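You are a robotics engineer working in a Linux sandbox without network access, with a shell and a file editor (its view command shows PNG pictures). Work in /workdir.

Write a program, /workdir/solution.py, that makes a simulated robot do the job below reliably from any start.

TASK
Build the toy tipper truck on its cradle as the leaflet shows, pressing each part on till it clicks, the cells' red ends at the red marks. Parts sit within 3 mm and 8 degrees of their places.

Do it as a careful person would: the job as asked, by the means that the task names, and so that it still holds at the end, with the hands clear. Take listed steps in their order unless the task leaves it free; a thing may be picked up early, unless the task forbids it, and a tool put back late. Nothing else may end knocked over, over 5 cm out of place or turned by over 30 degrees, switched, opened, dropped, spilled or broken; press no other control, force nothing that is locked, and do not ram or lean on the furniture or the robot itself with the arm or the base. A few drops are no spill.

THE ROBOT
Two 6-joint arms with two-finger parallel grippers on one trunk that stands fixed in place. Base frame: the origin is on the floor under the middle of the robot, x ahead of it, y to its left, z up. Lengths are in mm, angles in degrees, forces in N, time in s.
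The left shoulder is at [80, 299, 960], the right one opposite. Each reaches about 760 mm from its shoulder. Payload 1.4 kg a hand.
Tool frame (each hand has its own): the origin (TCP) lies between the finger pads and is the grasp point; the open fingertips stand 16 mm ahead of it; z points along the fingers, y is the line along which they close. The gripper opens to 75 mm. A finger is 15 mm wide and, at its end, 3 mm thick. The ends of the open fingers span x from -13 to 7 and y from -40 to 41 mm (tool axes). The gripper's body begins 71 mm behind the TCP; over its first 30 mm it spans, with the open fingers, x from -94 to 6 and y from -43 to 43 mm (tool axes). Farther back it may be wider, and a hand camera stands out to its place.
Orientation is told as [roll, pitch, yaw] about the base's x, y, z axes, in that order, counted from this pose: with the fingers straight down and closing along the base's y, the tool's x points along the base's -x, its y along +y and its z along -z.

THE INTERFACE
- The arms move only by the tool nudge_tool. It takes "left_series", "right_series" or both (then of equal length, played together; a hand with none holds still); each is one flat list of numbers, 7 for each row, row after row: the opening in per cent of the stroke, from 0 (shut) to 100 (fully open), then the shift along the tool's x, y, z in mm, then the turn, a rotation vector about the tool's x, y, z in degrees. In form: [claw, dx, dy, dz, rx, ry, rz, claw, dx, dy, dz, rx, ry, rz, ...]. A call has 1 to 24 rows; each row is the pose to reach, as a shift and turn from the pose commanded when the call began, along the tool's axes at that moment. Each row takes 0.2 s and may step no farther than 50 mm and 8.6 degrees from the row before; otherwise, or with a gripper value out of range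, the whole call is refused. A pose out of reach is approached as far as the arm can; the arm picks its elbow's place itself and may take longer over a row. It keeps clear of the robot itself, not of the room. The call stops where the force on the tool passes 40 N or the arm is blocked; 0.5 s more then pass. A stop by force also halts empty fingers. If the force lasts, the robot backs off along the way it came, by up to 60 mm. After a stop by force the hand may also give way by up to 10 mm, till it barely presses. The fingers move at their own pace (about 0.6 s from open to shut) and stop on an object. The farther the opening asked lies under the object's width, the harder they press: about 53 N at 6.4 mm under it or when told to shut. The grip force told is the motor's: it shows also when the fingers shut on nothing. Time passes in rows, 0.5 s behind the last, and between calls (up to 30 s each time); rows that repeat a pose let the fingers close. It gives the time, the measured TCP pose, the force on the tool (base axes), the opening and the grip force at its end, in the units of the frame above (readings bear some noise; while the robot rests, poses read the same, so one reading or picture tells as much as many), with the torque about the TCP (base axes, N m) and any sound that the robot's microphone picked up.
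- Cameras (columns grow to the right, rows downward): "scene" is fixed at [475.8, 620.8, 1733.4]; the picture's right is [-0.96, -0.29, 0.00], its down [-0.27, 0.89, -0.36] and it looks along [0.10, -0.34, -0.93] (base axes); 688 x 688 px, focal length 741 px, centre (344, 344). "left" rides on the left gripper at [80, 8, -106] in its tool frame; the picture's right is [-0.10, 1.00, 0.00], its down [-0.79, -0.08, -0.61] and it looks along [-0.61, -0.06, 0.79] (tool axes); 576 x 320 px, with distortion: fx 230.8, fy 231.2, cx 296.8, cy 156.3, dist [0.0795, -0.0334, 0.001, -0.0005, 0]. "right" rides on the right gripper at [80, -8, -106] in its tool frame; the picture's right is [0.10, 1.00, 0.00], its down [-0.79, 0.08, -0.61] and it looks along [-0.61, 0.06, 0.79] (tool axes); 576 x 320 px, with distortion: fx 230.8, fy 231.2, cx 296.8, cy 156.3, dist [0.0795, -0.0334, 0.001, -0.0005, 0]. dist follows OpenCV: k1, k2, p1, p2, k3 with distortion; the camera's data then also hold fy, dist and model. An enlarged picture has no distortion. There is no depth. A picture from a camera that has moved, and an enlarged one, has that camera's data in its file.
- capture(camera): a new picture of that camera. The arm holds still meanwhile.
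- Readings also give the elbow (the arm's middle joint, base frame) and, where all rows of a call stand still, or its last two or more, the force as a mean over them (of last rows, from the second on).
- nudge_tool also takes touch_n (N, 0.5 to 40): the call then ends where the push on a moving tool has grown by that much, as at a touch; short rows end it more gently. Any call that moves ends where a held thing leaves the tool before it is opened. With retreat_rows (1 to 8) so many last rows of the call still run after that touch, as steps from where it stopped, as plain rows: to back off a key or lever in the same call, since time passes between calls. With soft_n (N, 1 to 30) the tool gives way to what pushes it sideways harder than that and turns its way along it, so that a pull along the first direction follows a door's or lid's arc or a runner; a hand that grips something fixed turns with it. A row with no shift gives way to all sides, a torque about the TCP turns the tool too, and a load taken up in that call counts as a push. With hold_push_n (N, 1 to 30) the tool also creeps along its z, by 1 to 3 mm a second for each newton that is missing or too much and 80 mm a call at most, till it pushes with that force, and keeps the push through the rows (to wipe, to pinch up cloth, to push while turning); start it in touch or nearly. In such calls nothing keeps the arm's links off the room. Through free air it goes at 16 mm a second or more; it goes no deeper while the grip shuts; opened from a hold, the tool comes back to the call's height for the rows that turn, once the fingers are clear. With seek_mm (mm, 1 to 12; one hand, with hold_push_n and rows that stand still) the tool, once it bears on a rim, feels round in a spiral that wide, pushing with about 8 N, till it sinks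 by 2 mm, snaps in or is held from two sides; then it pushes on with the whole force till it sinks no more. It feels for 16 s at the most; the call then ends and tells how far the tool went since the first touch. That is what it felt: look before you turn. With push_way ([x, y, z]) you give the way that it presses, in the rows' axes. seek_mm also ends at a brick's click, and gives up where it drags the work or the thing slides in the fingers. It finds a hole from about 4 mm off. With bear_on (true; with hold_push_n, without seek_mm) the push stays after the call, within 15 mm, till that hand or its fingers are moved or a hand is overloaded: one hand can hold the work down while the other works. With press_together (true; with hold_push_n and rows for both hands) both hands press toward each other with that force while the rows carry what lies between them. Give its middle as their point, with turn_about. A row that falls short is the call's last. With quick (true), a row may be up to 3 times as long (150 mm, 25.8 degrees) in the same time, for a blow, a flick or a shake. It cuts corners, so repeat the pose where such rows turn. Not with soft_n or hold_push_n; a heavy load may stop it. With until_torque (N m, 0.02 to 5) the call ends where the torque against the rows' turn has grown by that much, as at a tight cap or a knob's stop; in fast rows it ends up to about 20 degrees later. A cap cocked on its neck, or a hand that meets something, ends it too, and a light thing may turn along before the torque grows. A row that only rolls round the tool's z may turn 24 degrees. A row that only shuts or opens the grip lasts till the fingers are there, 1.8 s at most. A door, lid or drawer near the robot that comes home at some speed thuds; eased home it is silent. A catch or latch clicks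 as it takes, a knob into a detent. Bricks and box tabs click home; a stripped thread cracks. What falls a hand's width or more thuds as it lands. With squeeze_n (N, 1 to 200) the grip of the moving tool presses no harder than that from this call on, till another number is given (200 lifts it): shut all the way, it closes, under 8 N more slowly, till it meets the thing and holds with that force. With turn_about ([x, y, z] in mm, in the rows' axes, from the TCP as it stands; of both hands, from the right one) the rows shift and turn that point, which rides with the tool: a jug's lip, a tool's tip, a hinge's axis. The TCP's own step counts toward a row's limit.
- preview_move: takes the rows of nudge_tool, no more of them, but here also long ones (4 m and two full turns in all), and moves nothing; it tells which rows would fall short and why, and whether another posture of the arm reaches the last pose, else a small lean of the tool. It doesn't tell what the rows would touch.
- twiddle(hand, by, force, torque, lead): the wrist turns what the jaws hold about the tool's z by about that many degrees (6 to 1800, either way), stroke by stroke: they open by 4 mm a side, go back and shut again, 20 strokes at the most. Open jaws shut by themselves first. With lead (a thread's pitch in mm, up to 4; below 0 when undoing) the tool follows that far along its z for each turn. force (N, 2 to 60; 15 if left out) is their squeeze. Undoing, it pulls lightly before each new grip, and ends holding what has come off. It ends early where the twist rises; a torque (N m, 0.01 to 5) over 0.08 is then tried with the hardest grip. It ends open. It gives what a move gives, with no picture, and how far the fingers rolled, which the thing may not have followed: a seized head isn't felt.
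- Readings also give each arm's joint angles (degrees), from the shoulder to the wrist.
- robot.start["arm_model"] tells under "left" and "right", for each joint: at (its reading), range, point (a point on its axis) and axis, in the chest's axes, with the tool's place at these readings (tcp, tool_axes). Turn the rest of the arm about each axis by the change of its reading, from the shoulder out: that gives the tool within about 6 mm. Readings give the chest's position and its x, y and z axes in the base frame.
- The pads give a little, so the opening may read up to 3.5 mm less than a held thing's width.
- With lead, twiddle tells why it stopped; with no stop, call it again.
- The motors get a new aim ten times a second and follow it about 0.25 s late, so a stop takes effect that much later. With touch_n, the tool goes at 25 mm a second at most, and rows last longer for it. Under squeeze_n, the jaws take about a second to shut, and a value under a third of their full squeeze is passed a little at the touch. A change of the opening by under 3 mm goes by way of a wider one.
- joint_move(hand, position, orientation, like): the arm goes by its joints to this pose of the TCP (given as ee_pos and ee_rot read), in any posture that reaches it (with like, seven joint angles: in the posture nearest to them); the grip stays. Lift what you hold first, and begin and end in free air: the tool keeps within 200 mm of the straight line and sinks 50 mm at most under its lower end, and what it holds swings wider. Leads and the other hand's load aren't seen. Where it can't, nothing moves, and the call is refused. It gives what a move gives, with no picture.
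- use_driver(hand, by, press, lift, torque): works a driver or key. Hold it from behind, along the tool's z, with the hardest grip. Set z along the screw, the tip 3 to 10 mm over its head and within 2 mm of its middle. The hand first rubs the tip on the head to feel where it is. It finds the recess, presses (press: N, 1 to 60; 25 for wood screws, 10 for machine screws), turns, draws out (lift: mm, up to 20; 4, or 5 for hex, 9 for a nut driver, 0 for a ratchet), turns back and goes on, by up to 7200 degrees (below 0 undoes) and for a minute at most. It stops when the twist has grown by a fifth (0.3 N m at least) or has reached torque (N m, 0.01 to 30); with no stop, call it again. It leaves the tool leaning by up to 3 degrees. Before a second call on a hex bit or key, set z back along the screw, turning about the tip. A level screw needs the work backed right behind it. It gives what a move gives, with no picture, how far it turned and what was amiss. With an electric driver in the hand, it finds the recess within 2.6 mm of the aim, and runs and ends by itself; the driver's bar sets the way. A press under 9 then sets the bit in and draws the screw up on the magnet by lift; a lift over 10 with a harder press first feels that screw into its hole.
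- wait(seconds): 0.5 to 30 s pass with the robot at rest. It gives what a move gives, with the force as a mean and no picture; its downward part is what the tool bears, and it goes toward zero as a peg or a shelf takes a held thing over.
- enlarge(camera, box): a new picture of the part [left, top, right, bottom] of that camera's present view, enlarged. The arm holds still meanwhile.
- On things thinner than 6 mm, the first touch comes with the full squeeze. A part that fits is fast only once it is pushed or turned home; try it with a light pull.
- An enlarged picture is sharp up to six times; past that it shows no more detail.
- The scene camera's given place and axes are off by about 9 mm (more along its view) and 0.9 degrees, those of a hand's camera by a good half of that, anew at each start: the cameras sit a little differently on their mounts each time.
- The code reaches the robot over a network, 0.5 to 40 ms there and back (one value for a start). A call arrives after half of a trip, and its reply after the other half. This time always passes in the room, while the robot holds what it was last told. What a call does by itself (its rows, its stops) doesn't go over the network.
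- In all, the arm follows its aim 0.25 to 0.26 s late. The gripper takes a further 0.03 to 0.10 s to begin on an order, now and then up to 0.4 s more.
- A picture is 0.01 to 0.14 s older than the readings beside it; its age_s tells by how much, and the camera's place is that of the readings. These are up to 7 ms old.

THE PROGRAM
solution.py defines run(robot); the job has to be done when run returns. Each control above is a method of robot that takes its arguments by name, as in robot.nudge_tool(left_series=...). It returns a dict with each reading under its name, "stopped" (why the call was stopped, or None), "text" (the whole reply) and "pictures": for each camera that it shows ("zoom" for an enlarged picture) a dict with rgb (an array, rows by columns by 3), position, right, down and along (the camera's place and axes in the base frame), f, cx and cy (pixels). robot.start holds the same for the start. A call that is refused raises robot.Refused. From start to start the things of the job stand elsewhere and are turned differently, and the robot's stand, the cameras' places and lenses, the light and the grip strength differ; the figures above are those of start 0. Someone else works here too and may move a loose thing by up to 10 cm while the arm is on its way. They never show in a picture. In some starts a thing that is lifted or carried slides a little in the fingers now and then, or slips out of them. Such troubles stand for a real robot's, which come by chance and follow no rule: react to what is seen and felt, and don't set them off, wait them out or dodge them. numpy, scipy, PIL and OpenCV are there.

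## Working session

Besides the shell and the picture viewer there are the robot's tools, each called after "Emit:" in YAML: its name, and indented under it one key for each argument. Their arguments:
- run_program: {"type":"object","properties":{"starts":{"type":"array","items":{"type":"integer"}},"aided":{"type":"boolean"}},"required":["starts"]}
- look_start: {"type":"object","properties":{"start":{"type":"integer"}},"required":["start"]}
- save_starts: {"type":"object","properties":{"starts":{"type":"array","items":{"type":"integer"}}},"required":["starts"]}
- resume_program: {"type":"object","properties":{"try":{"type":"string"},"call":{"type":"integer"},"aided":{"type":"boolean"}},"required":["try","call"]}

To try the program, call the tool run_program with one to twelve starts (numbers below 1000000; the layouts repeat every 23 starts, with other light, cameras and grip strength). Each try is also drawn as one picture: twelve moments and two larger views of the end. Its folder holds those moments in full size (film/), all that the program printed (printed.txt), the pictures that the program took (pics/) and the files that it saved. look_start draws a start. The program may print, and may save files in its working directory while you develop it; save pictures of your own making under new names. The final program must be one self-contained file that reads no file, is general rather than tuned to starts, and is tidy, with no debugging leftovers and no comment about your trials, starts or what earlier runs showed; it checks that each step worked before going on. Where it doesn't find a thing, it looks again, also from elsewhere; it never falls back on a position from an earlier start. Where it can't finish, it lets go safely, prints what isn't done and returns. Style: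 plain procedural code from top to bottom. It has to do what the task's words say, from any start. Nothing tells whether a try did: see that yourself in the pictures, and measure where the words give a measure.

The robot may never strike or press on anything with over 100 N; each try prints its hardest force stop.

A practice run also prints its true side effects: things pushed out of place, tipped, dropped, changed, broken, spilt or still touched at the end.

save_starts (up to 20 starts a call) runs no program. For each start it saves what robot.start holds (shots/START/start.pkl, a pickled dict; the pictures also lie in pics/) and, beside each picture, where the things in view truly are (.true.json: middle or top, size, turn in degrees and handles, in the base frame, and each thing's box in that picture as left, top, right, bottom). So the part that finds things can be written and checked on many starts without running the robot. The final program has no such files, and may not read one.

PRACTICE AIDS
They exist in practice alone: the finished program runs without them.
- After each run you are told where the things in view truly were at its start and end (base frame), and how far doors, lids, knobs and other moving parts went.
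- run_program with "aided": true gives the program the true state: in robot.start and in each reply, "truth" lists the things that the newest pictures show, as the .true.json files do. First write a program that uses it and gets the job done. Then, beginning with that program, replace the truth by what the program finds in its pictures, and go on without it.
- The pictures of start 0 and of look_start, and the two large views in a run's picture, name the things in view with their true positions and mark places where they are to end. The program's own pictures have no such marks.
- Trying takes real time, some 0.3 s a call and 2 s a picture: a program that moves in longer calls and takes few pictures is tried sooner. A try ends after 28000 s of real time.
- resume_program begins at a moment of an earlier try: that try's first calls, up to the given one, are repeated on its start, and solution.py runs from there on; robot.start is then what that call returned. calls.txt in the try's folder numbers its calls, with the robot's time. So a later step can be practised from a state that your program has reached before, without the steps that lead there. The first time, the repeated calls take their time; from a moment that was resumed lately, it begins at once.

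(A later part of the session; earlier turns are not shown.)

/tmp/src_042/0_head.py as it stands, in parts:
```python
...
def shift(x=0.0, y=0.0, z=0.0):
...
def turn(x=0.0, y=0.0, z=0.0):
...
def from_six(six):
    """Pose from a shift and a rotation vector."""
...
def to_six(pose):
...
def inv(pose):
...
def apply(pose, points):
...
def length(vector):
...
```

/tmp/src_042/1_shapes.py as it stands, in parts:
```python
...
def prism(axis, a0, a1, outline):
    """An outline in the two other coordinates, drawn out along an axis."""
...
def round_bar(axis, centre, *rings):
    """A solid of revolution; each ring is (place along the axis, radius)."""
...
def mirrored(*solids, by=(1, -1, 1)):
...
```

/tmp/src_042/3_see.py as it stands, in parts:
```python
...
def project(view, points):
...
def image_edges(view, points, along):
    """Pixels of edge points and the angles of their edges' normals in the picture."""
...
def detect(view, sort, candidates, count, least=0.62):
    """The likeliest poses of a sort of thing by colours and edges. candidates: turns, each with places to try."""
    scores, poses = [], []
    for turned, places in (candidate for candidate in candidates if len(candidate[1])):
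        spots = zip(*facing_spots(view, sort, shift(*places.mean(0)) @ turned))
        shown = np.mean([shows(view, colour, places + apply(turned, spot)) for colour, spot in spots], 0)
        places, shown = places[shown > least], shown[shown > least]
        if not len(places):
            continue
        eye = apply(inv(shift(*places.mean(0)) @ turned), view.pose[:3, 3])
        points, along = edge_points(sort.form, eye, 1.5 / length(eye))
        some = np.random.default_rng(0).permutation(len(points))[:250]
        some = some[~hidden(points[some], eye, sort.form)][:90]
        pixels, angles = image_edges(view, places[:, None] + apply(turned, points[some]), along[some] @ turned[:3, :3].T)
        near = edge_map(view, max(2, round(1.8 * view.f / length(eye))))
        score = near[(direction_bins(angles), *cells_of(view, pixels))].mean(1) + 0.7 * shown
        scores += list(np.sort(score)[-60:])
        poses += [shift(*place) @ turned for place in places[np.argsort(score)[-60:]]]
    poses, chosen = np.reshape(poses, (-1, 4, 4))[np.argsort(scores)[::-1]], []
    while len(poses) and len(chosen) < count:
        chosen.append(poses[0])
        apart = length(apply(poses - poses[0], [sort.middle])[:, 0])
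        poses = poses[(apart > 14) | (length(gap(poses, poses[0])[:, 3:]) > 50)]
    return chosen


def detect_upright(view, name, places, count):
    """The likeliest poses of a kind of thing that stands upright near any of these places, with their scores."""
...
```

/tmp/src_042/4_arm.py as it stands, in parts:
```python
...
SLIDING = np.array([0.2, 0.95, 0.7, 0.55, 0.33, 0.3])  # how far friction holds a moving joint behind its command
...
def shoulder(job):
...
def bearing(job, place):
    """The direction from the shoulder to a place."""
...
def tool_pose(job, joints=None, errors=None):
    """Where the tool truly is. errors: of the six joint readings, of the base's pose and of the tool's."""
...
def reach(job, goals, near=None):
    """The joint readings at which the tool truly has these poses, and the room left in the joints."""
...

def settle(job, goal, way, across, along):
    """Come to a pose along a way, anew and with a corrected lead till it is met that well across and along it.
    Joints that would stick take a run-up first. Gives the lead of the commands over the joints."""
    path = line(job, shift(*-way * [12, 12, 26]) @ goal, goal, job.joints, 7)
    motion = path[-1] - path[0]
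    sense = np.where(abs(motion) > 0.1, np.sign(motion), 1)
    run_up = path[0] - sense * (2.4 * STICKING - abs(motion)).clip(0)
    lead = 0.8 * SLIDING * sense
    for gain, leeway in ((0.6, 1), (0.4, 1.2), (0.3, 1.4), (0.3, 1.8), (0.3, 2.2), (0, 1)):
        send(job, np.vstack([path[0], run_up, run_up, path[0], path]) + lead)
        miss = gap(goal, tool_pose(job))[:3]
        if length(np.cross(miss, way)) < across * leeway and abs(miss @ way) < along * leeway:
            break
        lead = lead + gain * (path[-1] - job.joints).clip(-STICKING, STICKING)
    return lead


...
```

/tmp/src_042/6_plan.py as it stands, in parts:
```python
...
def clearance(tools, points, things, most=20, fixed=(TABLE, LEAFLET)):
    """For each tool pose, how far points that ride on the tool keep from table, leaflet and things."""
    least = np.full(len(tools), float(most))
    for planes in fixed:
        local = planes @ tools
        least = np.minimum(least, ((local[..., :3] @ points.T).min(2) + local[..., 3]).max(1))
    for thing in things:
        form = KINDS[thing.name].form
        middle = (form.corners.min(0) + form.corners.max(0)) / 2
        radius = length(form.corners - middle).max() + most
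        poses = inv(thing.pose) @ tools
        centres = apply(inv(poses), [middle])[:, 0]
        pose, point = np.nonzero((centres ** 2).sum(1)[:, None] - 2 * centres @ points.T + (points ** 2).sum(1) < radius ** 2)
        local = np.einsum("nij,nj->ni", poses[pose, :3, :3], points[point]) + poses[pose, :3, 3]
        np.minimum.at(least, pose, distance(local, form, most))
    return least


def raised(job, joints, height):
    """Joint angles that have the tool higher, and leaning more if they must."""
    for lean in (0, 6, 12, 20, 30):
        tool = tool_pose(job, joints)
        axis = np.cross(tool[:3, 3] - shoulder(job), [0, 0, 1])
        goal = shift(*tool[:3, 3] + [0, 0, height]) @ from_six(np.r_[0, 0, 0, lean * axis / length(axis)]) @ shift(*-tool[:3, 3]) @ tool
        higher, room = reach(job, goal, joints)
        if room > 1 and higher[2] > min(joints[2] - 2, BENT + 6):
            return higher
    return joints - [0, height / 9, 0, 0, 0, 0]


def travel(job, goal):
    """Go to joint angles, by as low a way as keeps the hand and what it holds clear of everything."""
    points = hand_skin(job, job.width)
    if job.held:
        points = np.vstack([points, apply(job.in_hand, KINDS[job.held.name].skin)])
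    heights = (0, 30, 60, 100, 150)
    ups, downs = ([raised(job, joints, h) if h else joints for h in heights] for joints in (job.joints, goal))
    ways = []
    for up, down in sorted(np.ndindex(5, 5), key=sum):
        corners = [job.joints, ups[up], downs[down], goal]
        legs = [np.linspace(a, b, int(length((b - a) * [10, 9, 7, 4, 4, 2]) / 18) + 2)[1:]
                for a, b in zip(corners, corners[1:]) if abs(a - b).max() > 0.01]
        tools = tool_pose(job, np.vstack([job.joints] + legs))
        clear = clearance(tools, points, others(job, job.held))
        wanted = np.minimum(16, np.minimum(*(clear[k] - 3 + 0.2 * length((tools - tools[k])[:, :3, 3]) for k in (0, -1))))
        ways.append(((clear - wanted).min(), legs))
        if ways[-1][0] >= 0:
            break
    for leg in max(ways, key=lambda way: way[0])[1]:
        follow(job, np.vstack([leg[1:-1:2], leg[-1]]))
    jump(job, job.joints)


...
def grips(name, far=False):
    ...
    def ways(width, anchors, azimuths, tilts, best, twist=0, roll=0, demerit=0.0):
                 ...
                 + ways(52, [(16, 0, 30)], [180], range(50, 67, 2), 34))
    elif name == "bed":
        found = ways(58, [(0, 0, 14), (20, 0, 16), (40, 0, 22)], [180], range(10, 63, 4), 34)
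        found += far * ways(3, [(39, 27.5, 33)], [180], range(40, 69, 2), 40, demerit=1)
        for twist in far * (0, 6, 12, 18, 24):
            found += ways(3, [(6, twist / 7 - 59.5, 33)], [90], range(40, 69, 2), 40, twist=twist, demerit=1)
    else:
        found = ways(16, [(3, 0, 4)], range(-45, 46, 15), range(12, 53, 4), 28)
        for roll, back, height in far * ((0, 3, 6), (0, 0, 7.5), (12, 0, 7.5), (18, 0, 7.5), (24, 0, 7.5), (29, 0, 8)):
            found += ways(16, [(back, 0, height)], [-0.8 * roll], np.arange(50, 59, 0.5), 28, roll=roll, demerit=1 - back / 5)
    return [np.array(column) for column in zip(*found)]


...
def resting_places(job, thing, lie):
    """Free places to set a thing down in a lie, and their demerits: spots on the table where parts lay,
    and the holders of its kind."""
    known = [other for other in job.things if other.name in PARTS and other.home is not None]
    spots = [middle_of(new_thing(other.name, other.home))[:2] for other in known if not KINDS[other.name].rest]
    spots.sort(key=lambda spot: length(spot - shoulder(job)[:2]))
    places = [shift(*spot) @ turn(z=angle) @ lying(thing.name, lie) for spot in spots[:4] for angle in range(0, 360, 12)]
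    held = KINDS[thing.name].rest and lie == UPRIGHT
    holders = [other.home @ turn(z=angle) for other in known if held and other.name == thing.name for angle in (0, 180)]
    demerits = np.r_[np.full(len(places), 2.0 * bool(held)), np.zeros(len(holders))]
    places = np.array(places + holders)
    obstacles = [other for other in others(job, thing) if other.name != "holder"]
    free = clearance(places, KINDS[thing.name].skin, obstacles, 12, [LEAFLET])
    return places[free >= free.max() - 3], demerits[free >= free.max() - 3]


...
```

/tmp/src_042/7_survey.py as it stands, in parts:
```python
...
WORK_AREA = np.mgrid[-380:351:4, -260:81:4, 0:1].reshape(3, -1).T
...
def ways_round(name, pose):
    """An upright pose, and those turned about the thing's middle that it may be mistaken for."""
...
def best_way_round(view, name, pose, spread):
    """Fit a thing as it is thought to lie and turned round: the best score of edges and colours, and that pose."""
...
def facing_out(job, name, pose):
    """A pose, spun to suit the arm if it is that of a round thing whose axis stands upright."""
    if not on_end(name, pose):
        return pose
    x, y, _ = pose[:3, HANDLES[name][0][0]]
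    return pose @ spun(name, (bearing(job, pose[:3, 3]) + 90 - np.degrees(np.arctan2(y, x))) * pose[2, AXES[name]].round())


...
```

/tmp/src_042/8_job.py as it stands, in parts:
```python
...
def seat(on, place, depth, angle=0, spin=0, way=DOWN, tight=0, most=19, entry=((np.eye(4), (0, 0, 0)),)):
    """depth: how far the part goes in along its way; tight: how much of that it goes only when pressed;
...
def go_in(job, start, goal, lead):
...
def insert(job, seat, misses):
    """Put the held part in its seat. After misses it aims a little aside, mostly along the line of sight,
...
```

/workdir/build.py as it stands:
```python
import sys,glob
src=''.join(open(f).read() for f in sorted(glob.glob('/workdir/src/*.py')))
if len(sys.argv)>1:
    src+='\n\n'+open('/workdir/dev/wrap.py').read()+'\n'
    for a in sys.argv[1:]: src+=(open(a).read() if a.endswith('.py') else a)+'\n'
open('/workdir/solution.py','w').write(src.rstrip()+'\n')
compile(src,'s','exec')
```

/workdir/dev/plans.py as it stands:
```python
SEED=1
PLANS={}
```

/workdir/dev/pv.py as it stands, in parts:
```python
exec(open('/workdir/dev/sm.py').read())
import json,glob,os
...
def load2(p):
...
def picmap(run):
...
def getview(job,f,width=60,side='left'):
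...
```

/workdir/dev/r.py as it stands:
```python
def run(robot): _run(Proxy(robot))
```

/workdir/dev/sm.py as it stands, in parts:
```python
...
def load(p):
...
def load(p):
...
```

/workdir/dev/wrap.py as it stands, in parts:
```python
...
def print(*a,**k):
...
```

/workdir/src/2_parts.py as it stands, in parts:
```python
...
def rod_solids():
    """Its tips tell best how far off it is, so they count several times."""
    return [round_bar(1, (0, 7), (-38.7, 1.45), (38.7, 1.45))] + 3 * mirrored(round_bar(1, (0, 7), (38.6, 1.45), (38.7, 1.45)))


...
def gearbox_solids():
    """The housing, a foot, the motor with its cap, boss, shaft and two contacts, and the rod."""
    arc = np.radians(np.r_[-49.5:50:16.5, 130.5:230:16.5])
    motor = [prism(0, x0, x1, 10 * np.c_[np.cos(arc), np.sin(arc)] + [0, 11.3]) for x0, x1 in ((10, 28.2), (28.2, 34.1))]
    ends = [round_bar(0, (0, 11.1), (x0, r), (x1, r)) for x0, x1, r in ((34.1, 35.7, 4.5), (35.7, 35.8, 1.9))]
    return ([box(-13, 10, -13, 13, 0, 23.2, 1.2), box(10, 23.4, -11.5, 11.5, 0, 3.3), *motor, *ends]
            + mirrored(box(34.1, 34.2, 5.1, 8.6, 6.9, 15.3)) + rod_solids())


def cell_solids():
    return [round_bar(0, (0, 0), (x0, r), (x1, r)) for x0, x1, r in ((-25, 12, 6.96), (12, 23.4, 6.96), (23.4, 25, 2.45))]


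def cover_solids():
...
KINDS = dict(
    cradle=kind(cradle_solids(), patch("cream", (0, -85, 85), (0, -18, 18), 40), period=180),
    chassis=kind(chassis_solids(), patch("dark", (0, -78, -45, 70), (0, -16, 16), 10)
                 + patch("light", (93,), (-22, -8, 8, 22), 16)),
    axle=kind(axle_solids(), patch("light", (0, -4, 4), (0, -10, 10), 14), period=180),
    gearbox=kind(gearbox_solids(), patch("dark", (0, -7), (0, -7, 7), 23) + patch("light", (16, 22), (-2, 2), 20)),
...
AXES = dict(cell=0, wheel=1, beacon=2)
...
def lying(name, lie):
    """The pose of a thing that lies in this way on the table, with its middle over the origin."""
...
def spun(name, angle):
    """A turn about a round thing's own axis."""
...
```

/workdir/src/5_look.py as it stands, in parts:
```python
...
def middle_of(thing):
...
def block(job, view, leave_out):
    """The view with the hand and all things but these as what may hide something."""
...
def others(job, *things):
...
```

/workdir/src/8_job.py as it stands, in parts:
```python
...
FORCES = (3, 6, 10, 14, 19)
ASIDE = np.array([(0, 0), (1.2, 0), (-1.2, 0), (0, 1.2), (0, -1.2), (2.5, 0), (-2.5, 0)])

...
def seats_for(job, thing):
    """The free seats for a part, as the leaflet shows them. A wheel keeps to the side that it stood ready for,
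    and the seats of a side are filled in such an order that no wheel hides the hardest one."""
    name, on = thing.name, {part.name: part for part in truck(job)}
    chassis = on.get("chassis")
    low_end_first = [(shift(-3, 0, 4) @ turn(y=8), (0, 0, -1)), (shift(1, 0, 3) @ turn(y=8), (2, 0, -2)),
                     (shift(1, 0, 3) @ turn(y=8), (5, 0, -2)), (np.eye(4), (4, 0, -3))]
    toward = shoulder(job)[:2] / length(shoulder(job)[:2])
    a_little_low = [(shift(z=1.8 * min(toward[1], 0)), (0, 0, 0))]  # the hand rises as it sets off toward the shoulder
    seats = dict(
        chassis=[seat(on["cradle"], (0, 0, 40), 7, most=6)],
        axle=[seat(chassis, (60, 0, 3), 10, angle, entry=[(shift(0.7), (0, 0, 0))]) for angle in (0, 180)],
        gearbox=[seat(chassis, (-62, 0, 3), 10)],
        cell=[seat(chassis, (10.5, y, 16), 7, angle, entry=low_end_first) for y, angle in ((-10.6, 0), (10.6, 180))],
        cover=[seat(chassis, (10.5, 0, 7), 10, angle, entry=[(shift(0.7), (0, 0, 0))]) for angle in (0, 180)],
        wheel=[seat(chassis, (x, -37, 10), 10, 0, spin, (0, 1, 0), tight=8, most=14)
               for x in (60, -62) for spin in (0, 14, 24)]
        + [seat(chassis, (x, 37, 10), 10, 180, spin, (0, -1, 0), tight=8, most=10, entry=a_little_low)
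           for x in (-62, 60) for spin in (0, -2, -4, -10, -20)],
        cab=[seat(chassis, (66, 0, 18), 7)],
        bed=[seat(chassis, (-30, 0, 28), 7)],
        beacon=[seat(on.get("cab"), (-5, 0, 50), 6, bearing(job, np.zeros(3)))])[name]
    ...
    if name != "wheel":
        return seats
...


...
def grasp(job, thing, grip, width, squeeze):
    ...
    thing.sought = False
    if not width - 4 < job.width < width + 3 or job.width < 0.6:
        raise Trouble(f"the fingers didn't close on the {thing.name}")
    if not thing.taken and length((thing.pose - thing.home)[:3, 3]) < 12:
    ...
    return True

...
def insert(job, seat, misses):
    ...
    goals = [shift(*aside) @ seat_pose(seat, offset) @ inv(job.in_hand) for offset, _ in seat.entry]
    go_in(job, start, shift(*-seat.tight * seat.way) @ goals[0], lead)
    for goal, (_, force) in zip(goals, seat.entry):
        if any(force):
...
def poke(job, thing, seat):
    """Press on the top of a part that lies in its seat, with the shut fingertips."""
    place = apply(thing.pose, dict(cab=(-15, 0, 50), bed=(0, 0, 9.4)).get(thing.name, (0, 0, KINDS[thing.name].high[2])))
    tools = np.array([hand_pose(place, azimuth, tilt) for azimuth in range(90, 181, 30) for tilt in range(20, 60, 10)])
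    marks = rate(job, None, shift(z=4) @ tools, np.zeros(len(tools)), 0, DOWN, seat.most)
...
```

```bash
cd /workdir; cp -r src /tmp/src_043b; cat > /tmp/e1.py <<'EOF'
import sys
sys.path.insert(0,'/workdir/dev'); from ed import *
sub('4_arm.py','def settle(job, goal, way, across, along):','def settle(job, goal, way, across, along, lead=None):')
sub('4_arm.py','    lead = 0.8 * SLIDING * sense\n','    lead = 0.8 * SLIDING * sense if lead is None else lead\n')
sub('8_job.py','ASIDE = np.array([(0, 0), (1.2, 0), (-1.2, 0), (0, 1.2), (0, -1.2), (2.5, 0), (-2.5, 0)])',
 'ASIDE = np.array([(0, 0), (1.3, 0), (-1.3, 0), (2.6, 0), (0, 1.2), (0, -1.2), (-2.6, 0)])')
sub('8_job.py','''    toward = shoulder(job)[:2] / length(shoulder(job)[:2])
    a_little_low = [(shift(z=1.8 * min(toward[1], 0)), (0, 0, 0))]  # the hand rises as it sets off toward the shoulder
''','''    a_little_high = [(shift(z=0.4), (0, 0, 0))]  # the truck gives way upward, but not downward
''')
sub('8_job.py','(0, 1, 0), tight=8, most=14)','(0, 1, 0), tight=8, most=14, entry=a_little_high)')
sub('8_job.py','entry=a_little_low','entry=a_little_high')
sub('8_job.py','''    go_in(job, start, shift(*-seat.tight * seat.way) @ goals[0], lead)
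''','''    if seat.tight:
        lead = settle(job, shift(*-seat.tight * seat.way) @ goals[0], seat.way, 0.9, 3, lead)
    else:
        go_in(job, start, goals[0], lead)
''')
sub('8_job.py','''    if not width - 4 < job.width < width + 3 or job.width < 0.6:
''','''    if thing.name == "cover" and job.width > width + 2:  # it lies crosswise: it is nearly square
        thing.pose = ways_round(thing.name, thing.pose)[1]
    if not width - 4 < job.width < width + 2 or job.width < 0.6:
''')
# long lines
sub('2_parts.py','''    return [round_bar(1, (0, 7), (-38.7, 1.45), (38.7, 1.45))] + 3 * mirrored(round_bar(1, (0, 7), (38.6, 1.45), (38.7, 1.45)))
''','''    rod, tip = (round_bar(1, (0, 7), (y, 1.45), (38.7, 1.45)) for y in (-38.7, 38.6))
    return [rod] + 3 * mirrored(tip)
''')
sub('2_parts.py','''    motor = [prism(0, x0, x1, 10 * np.c_[np.cos(arc), np.sin(arc)] + [0, 11.3]) for x0, x1 in ((10, 28.2), (28.2, 34.1))]
''','''    outline = 10 * np.c_[np.cos(arc), np.sin(arc)] + [0, 11.3]
    motor = [prism(0, x0, x1, outline) for x0, x1 in ((10, 28.2), (28.2, 34.1))]
''')
sub('2_parts.py','''    return [round_bar(0, (0, 0), (x0, r), (x1, r)) for x0, x1, r in ((-25, 12, 6.96), (12, 23.4, 6.96), (23.4, 25, 2.45))]
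''','''    return [round_bar(0, (0, 0), (x0, r), (x1, r))
            for x0, x1, r in ((-25, 12, 6.96), (12, 23.4, 6.96), (23.4, 25, 2.45))]
''')
sub('3_see.py','''        pixels, angles = image_edges(view, places[:, None] + apply(turned, points[some]), along[some] @ turned[:3, :3].T)
''','''        points, along = apply(turned, points[some]), along[some] @ turned[:3, :3].T
        pixels, angles = image_edges(view, places[:, None] + points, along)
''')
sub('6_plan.py','''        pose, point = np.nonzero((centres ** 2).sum(1)[:, None] - 2 * centres @ points.T + (points ** 2).sum(1) < radius ** 2)
''','''        squares = (centres ** 2).sum(1)[:, None] - 2 * centres @ points.T + (points ** 2).sum(1)
        pose, point = np.nonzero(squares < radius ** 2)
''')
sub('6_plan.py','''    for lean in (0, 6, 12, 20, 30):
        tool = tool_pose(job, joints)
        axis = np.cross(tool[:3, 3] - shoulder(job), [0, 0, 1])
        goal = shift(*tool[:3, 3] + [0, 0, height]) @ from_six(np.r_[0, 0, 0, lean * axis / length(axis)]) @ shift(*-tool[:3, 3]) @ tool
        higher, room = reach(job, goal, joints)
''','''    tool = tool_pose(job, joints)
    axis = np.cross(tool[:3, 3] - shoulder(job), [0, 0, 1])
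    for lean in (0, 6, 12, 20, 30):
        goal = from_six(np.r_[tool[:3, 3] + [0, 0, height], lean * axis / length(axis)]) @ shift(*-tool[:3, 3]) @ tool
        higher, room = reach(job, goal, joints)
''')
sub('6_plan.py','''        wanted = np.minimum(16, np.minimum(*(clear[k] - 3 + 0.2 * length((tools - tools[k])[:, :3, 3]) for k in (0, -1))))
''','''        wanted = np.min([clear[k] - 3 + 0.2 * length((tools - tools[k])[:, :3, 3]) for k in (0, -1)], 0).clip(max=16)
''')
sub('6_plan.py','''        for roll, back, height in far * ((0, 3, 6), (0, 0, 7.5), (12, 0, 7.5), (18, 0, 7.5), (24, 0, 7.5), (29, 0, 8)):
            found += ways(16, [(back, 0, height)], [-0.8 * roll], np.arange(50, 59, 0.5), 28, roll=roll, demerit=1 - back / 5)
''','''        for roll, back, height in far * ((0, 3, 6), (0, 0, 7.5), (12, 0, 7.5), (18, 0, 7.5), (24, 0, 7.5), (29, 0, 8)):
            found += ways(16, [(back, 0, height)], [-0.8 * roll], np.arange(50, 59, 0.5), 28,
                          roll=roll, demerit=1 - back / 5)
''')
sub('6_plan.py','''    holders = [other.home @ turn(z=angle) for other in known if held and other.name == thing.name for angle in (0, 180)]
''','''    holders = [other.home @ turn(z=angle) for other in known for angle in (0, 180) if held and other.name == thing.name]
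''')
sub('7_survey.py','''    return pose @ spun(name, (bearing(job, pose[:3, 3]) + 90 - np.degrees(np.arctan2(y, x))) * pose[2, AXES[name]].round())
''','''    angle = bearing(job, pose[:3, 3]) + 90 - np.degrees(np.arctan2(y, x))
    return pose @ spun(name, angle * pose[2, AXES[name]].round())
''')
sub('8_job.py','''    place = apply(thing.pose, dict(cab=(-15, 0, 50), bed=(0, 0, 9.4)).get(thing.name, (0, 0, KINDS[thing.name].high[2])))
''','''    top = dict(cab=(-15, 0, 50), bed=(0, 0, 9.4)).get(thing.name, (0, 0, KINDS[thing.name].high[2]))
    place = apply(thing.pose, top)
''')
EOF
python3 /tmp/e1.py; awk 'length>120{print FILENAME": "FNR": "length": "$0}' src/*.py; sed -n 195,202p src/6_plan.py
```

```text
src/6_plan.py: 202: 121:     places = [shift(*spot) @ turn(z=angle) @ lying(thing.name, lie) for spot in spots[:4] for angle in range(0, 360, 12)]

def resting_places(job, thing, lie):
    """Free places to set a thing down in a lie, and their demerits: spots on the table where parts lay,
    and the holders of its kind."""
    known = [other for other in job.things if other.name in PARTS and other.home is not None]
    spots = [middle_of(new_thing(other.name, other.home))[:2] for other in known if not KINDS[other.name].rest]
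    spots.sort(key=lambda spot: length(spot - shoulder(job)[:2]))
    places = [shift(*spot) @ turn(z=angle) @ lying(thing.name, lie) for spot in spots[:4] for angle in range(0, 360, 12)]
```

```bash
cd /workdir; python3 - <<'EOF'
import sys
sys.path.insert(0,'/workdir/dev'); from ed import *
sub('6_plan.py','''    places = [shift(*spot) @ turn(z=angle) @ lying(thing.name, lie) for spot in spots[:4] for angle in range(0, 360, 12)]
''','''    places = [shift(*spot) @ turn(z=angle) @ lying(thing.name, lie)
              for spot, angle in product(spots[:4], range(0, 360, 12))]
''')
EOF
cat dev/pv.py; cat dev/sm.py | head -40; grep -n ' spot ' runs/043_start19/log.txt; head -40 runs/043_start19/calls.txt | cut -c1-120
```

```text
exec(open('/workdir/dev/sm.py').read())
import json,glob,os
from PIL import Image
def load2(p):
    job,start,_,_=pickle.load(open('/workdir/runs/'+p,'rb'));job.robot=SimpleNamespace(start=start);job.side=getattr(job,"side","left");return job
def picmap(run):
    c=[int(l.split()[0]) for l in open(f'/workdir/runs/{run}/calls.txt') if 'enlarge' in l]
    p=sorted(glob.glob(f'/workdir/runs/{run}/pics/*_zoom.png'),key=lambda f:int(os.path.basename(f).split('_')[0]))
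    return dict(zip(c,p))
def getview(job,f,width=60,side='left'):
    d=json.load(open(f[:-3]+'json'));d['rgb']=np.array(Image.open(f).convert('RGB'))
    scene=d['rgb'].shape[0]==d['rgb'].shape[1]
    v=make_view(d,job.balance['scene' if scene else [k for k in job.balance if k!='scene'][0]])
    if scene: v.pose=job.scene;v.hand=(hand_shape(width),shift(0,0,-900));v.blockers=[];return v
    st=job.robot.start
    eye0=inv(shift(*st[side+'_ee_pos'])@turn(*st[side+'_ee_rot'])@turn(y=180))@make_view(st['pictures'][side]).pose
    read=v.pose@inv(eye0)
    near=np.array([0.,40,70,40,90,0]);o=read[:3,3]-150*read[:3,2]-job.arm.points[0];near[0]=-np.degrees(np.arctan2(o[1],o[0]))*job.arm.axes[0,2]*-1
    job.joints=solve(job.arm,read,near)[0];tool=tool_pose(job)
    v.pose=tool@job.eye;v.hand=(hand_shape(width),tool);v.blockers=[v.hand];return v
def draw(view,form,pose,k=1):
    im=(255*(view.rgb/255.)**.7).astype(np.uint8);im=cv2.resize(im,None,fx=k,fy=k,interpolation=cv2.INTER_CUBIC)
    p,a=visible_edges(form,pose,view)
    px,an=image_edges(view,apply(pose,p),a@pose[:3,:3].T);n,m,ap=match_edges(view,px,an)
    for q,ok in zip(px*k,(abs(m)<1)&(ap<2.5)):
        x,y=int(q[0]),int(q[1]);im[y:y+2,x:x+2]=(0,255,0) if ok else (255,0,255)
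    return im[...,::-1]
def grid(ims,cols,name='/workdir/v/a.png'):
    h=max(i.shape[0] for i in ims);w=max(i.shape[1] for i in ims)
    ims=[np.pad(i,((0,h-i.shape[0]),(0,w-i.shape[1]),(0,0))) for i in ims];ims+=[np.zeros_like(ims[0])]*(-len(ims)%cols)
    cv2.imwrite(name,np.vstack([np.hstack(ims[k:k+cols]) for k in range(0,len(ims),cols)]))
import sys,pickle,time,subprocess
sys.path.insert(0,'/workdir')
src=''.join(open(f).read() for f in sorted(__import__('glob').glob('/workdir/src/*.py')))
exec(src)
np.set_printoptions(suppress=True,precision=1,linewidth=200)
def load(p):
    job,start,_,_=pickle.load(open('/workdir/runs/'+p,'rb'))
    for t in job.things: t.holder=KINDS[t.name].rest>0 if not hasattr(t,'holder') else t.holder
    return job
def gdesc(G):
    z=G[:3,2];y=G[:3,1];az=np.degrees(np.arctan2(-y[0],y[1]));return f'N {apply(G,[6.5,0,16])} az {az:.0f} tilt {np.degrees(np.arctan2(z[0]*np.cos(np.radians(az))+z[1]*np.sin(np.radians(az)),-z[2])):.0f} yz {y[2]:.2f}'
_load=load
def load(p):
    job=_load(p)
    if not hasattr(job,'side'): job.side='left'
    return job
2: spot cell 1.80 [ 172.3 -162.3] h -0
3: spot cell 1.82 [ 172.4 -123.6] h 0
4: spot bed 1.52 [-186.1   14.2] h -0
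5: spot cab 1.19 [-160.4  -80. ] h -9
6: spot cab 0.56 [-163.2  -98.4] h -8
7: spot cab 0.54 [-157.   -57.1] h -9
8: spot cover 1.61 [-183.  -198.7] h 14
9: spot beacon 1.60 [-308.3  -96.7] h 0
10: spot axle 1.33 [  74.7 -164.4] h 66
11: spot chassis 1.45 [ 13.7 -84.8] h 2
12: spot wheel 1.32 [188.8 -41.6] h 0
13: spot wheel 1.17 [269.7  19. ] h 1
14: spot wheel 1.28 [269.4 -41.7] h 0
15: spot wheel 1.17 [269.7  18.9] h 0
16: spot wheel 1.19 [189.2  19. ] h -0
17: spot wheel 0.87 [258.5  17.6] h 11
18: spot wheel 1.17 [269.7  19. ] h 0
19: spot wheel 0.84 [251.8  15.7] h 27
20: spot wheel 0.28 [ 295.9 -258.2] h 14
21: spot gearbox 1.29 [ -28.6 -191.5] h 74
1 1.2 s joint_move
2 2.0 s joint_move
3 2.7 s joint_move
4 2.7 s capture
5 4.7 s wait
6 4.7 s enlarge
7 5.9 s joint_move
8 10.5 s nudge_tool
9 11.4 s nudge_tool
10 12.1 s joint_move
11 12.1 s enlarge
12 12.4 s enlarge
13 13.1 s enlarge
14 14.6 s enlarge
15 15.9 s enlarge
16 16.7 s enlarge
17 17.6 s enlarge
18 19.0 s enlarge
19 19.7 s enlarge
20 20.6 s enlarge
21 23.1 s enlarge
22 25.0 s enlarge
23 26.3 s enlarge
24 26.9 s enlarge
25 28.1 s enlarge
26 28.7 s enlarge
27 29.2 s enlarge
28 30.5 s enlarge
29 31.0 s enlarge
30 31.6 s enlarge
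31 33.0 s enlarge
32 38.2 s nudge_tool
33 39.7 s nudge_tool
34 40.5 s joint_move
35 41.2 s nudge_tool
36 41.2 s enlarge
37 42.1 s nudge_tool
38 42.1 s enlarge
39 43.0 s nudge_tool
40 43.0 s enlarge
```

```bash
cd /workdir; cat > /tmp/d1.py <<'EOF'
exec(open('/workdir/dev/pv.py').read())
for run in ['043_start19','043_start17','043_start22','043_start37','041_start12','041_start13','041_start15','039_start6','039_start7','039_start11']:
    job=load2(run+'/ck_ready.pkl');pm=picmap(run);ks=sorted(pm)
    wide=getview(job,pm[ks[1]]);out=[]
    for name in ('axle','gearbox'):
        t=[t for t in job.things if t.name==name][0];t.lost=True
        places = WORK_AREA + [0, 0, 0]
        for other in (o for o in others(job) if o.name != "holder" and (name=='gearbox' or o.name not in('chassis','wheel','gearbox'))):
            local, size = apply(inv(other.pose), places), KINDS[other.name]
            places = places[((local < size.low - 6) | (local > size.high + 6))[:, :2].any(1)]
        R=detect_upright(block(job,wide,[]),name,places,3)
        out.append(f"{name} "+' '.join(f'{s:.2f}/{length((p-t.pose)[:2,3]):.0f}' for s,p in R))
        for k in ks[2:30]:
            d=json.load(open(pm[k][:-3]+'json'))
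            if d['f']<2500: continue
            im=Image.open(pm[k])
            if im.size[0]!=im.size[1]: continue
            v=SimpleNamespace(pose=job.scene,f=d['f'],centre=np.array([d['cx'],d['cy']]))
            if length(project(v,middle_of(t))-np.array(im.size)/2)<60:
                v=block(job,getview(job,pm[k]),[])
                s,p=best_way_round(v,name,R[0][1],(2,2,0,0,0,3));out.append(f'close {s:.2f} d {to_six(inv(t.pose)@p)[[0,1,5]]}');break
        t.lost=False
    print(run,' | '.join(out),flush=True)
EOF
python3 /tmp/d1.py
```

```text
043_start19 axle 1.69/0 1.14/442 1.08/442 | close 1.34 d [0.  0.  0.1] | gearbox 1.51/0 0.90/280 0.78/281 | close 1.52 d [-0.1 -0.2 -1.6]
043_start17 axle 1.68/0 1.12/420 1.10/361 | close 1.54 d [-0.1  0.5 -0. ] | gearbox 1.53/0 1.17/312 1.01/291 | close 1.53 d [-0.   0.1  0.2]
043_start22 axle 1.68/0 1.05/286 0.98/261 | close 1.49 d [0.  0.1 0.1] | gearbox 1.53/0 0.73/278 0.73/425 | close 1.58 d [-0.  -0.1 -0.9]
043_start37 axle 1.45/1 1.23/303 1.17/39 | close 1.39 d [0. 1. 0.] | gearbox 1.55/0 1.11/434 1.11/166 | close 1.42 d [0.  0.1 0.3]
041_start12 axle 1.57/0 1.23/381 1.02/434 | close 1.65 d [ 0.   0.2 -0. ] | gearbox 1.52/0 1.06/192 1.00/264 | close 1.60 d [0.  0.  0.1]
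041_start13 axle 1.65/0 1.32/386 1.02/425 | close 1.64 d [0.  0.3 0. ] | gearbox 1.51/0 1.08/331 0.97/273 | close 1.56 d [0.  0.2 0.5]
041_start15 axle 1.58/0 1.31/448 1.14/283 | close 1.49 d [-0.2  0.5 -0. ] | gearbox 1.64/0 1.01/396 1.00/365 | close 1.46 d [-0.   0.1  0.1]
Traceback (most recent call last):
  File "/tmp/d1.py", line 4, in <module>
    wide=getview(job,pm[ks[1]]);out=[]
                        ~~^^^
IndexError: list index out of range
```

```bash
cd /workdir; df -h /workdir | tail -1; du -sh runs; python3 build.py dev/x3.py dev/plans.py dev/f1.py dev/r.py; rm -rf /tmp/src_044; cp -r src /tmp/src_044; python3 -c "
import solution"
```

```text
/dev/vda        252G  8.2G   74G  10% /
6.5G	runs
```

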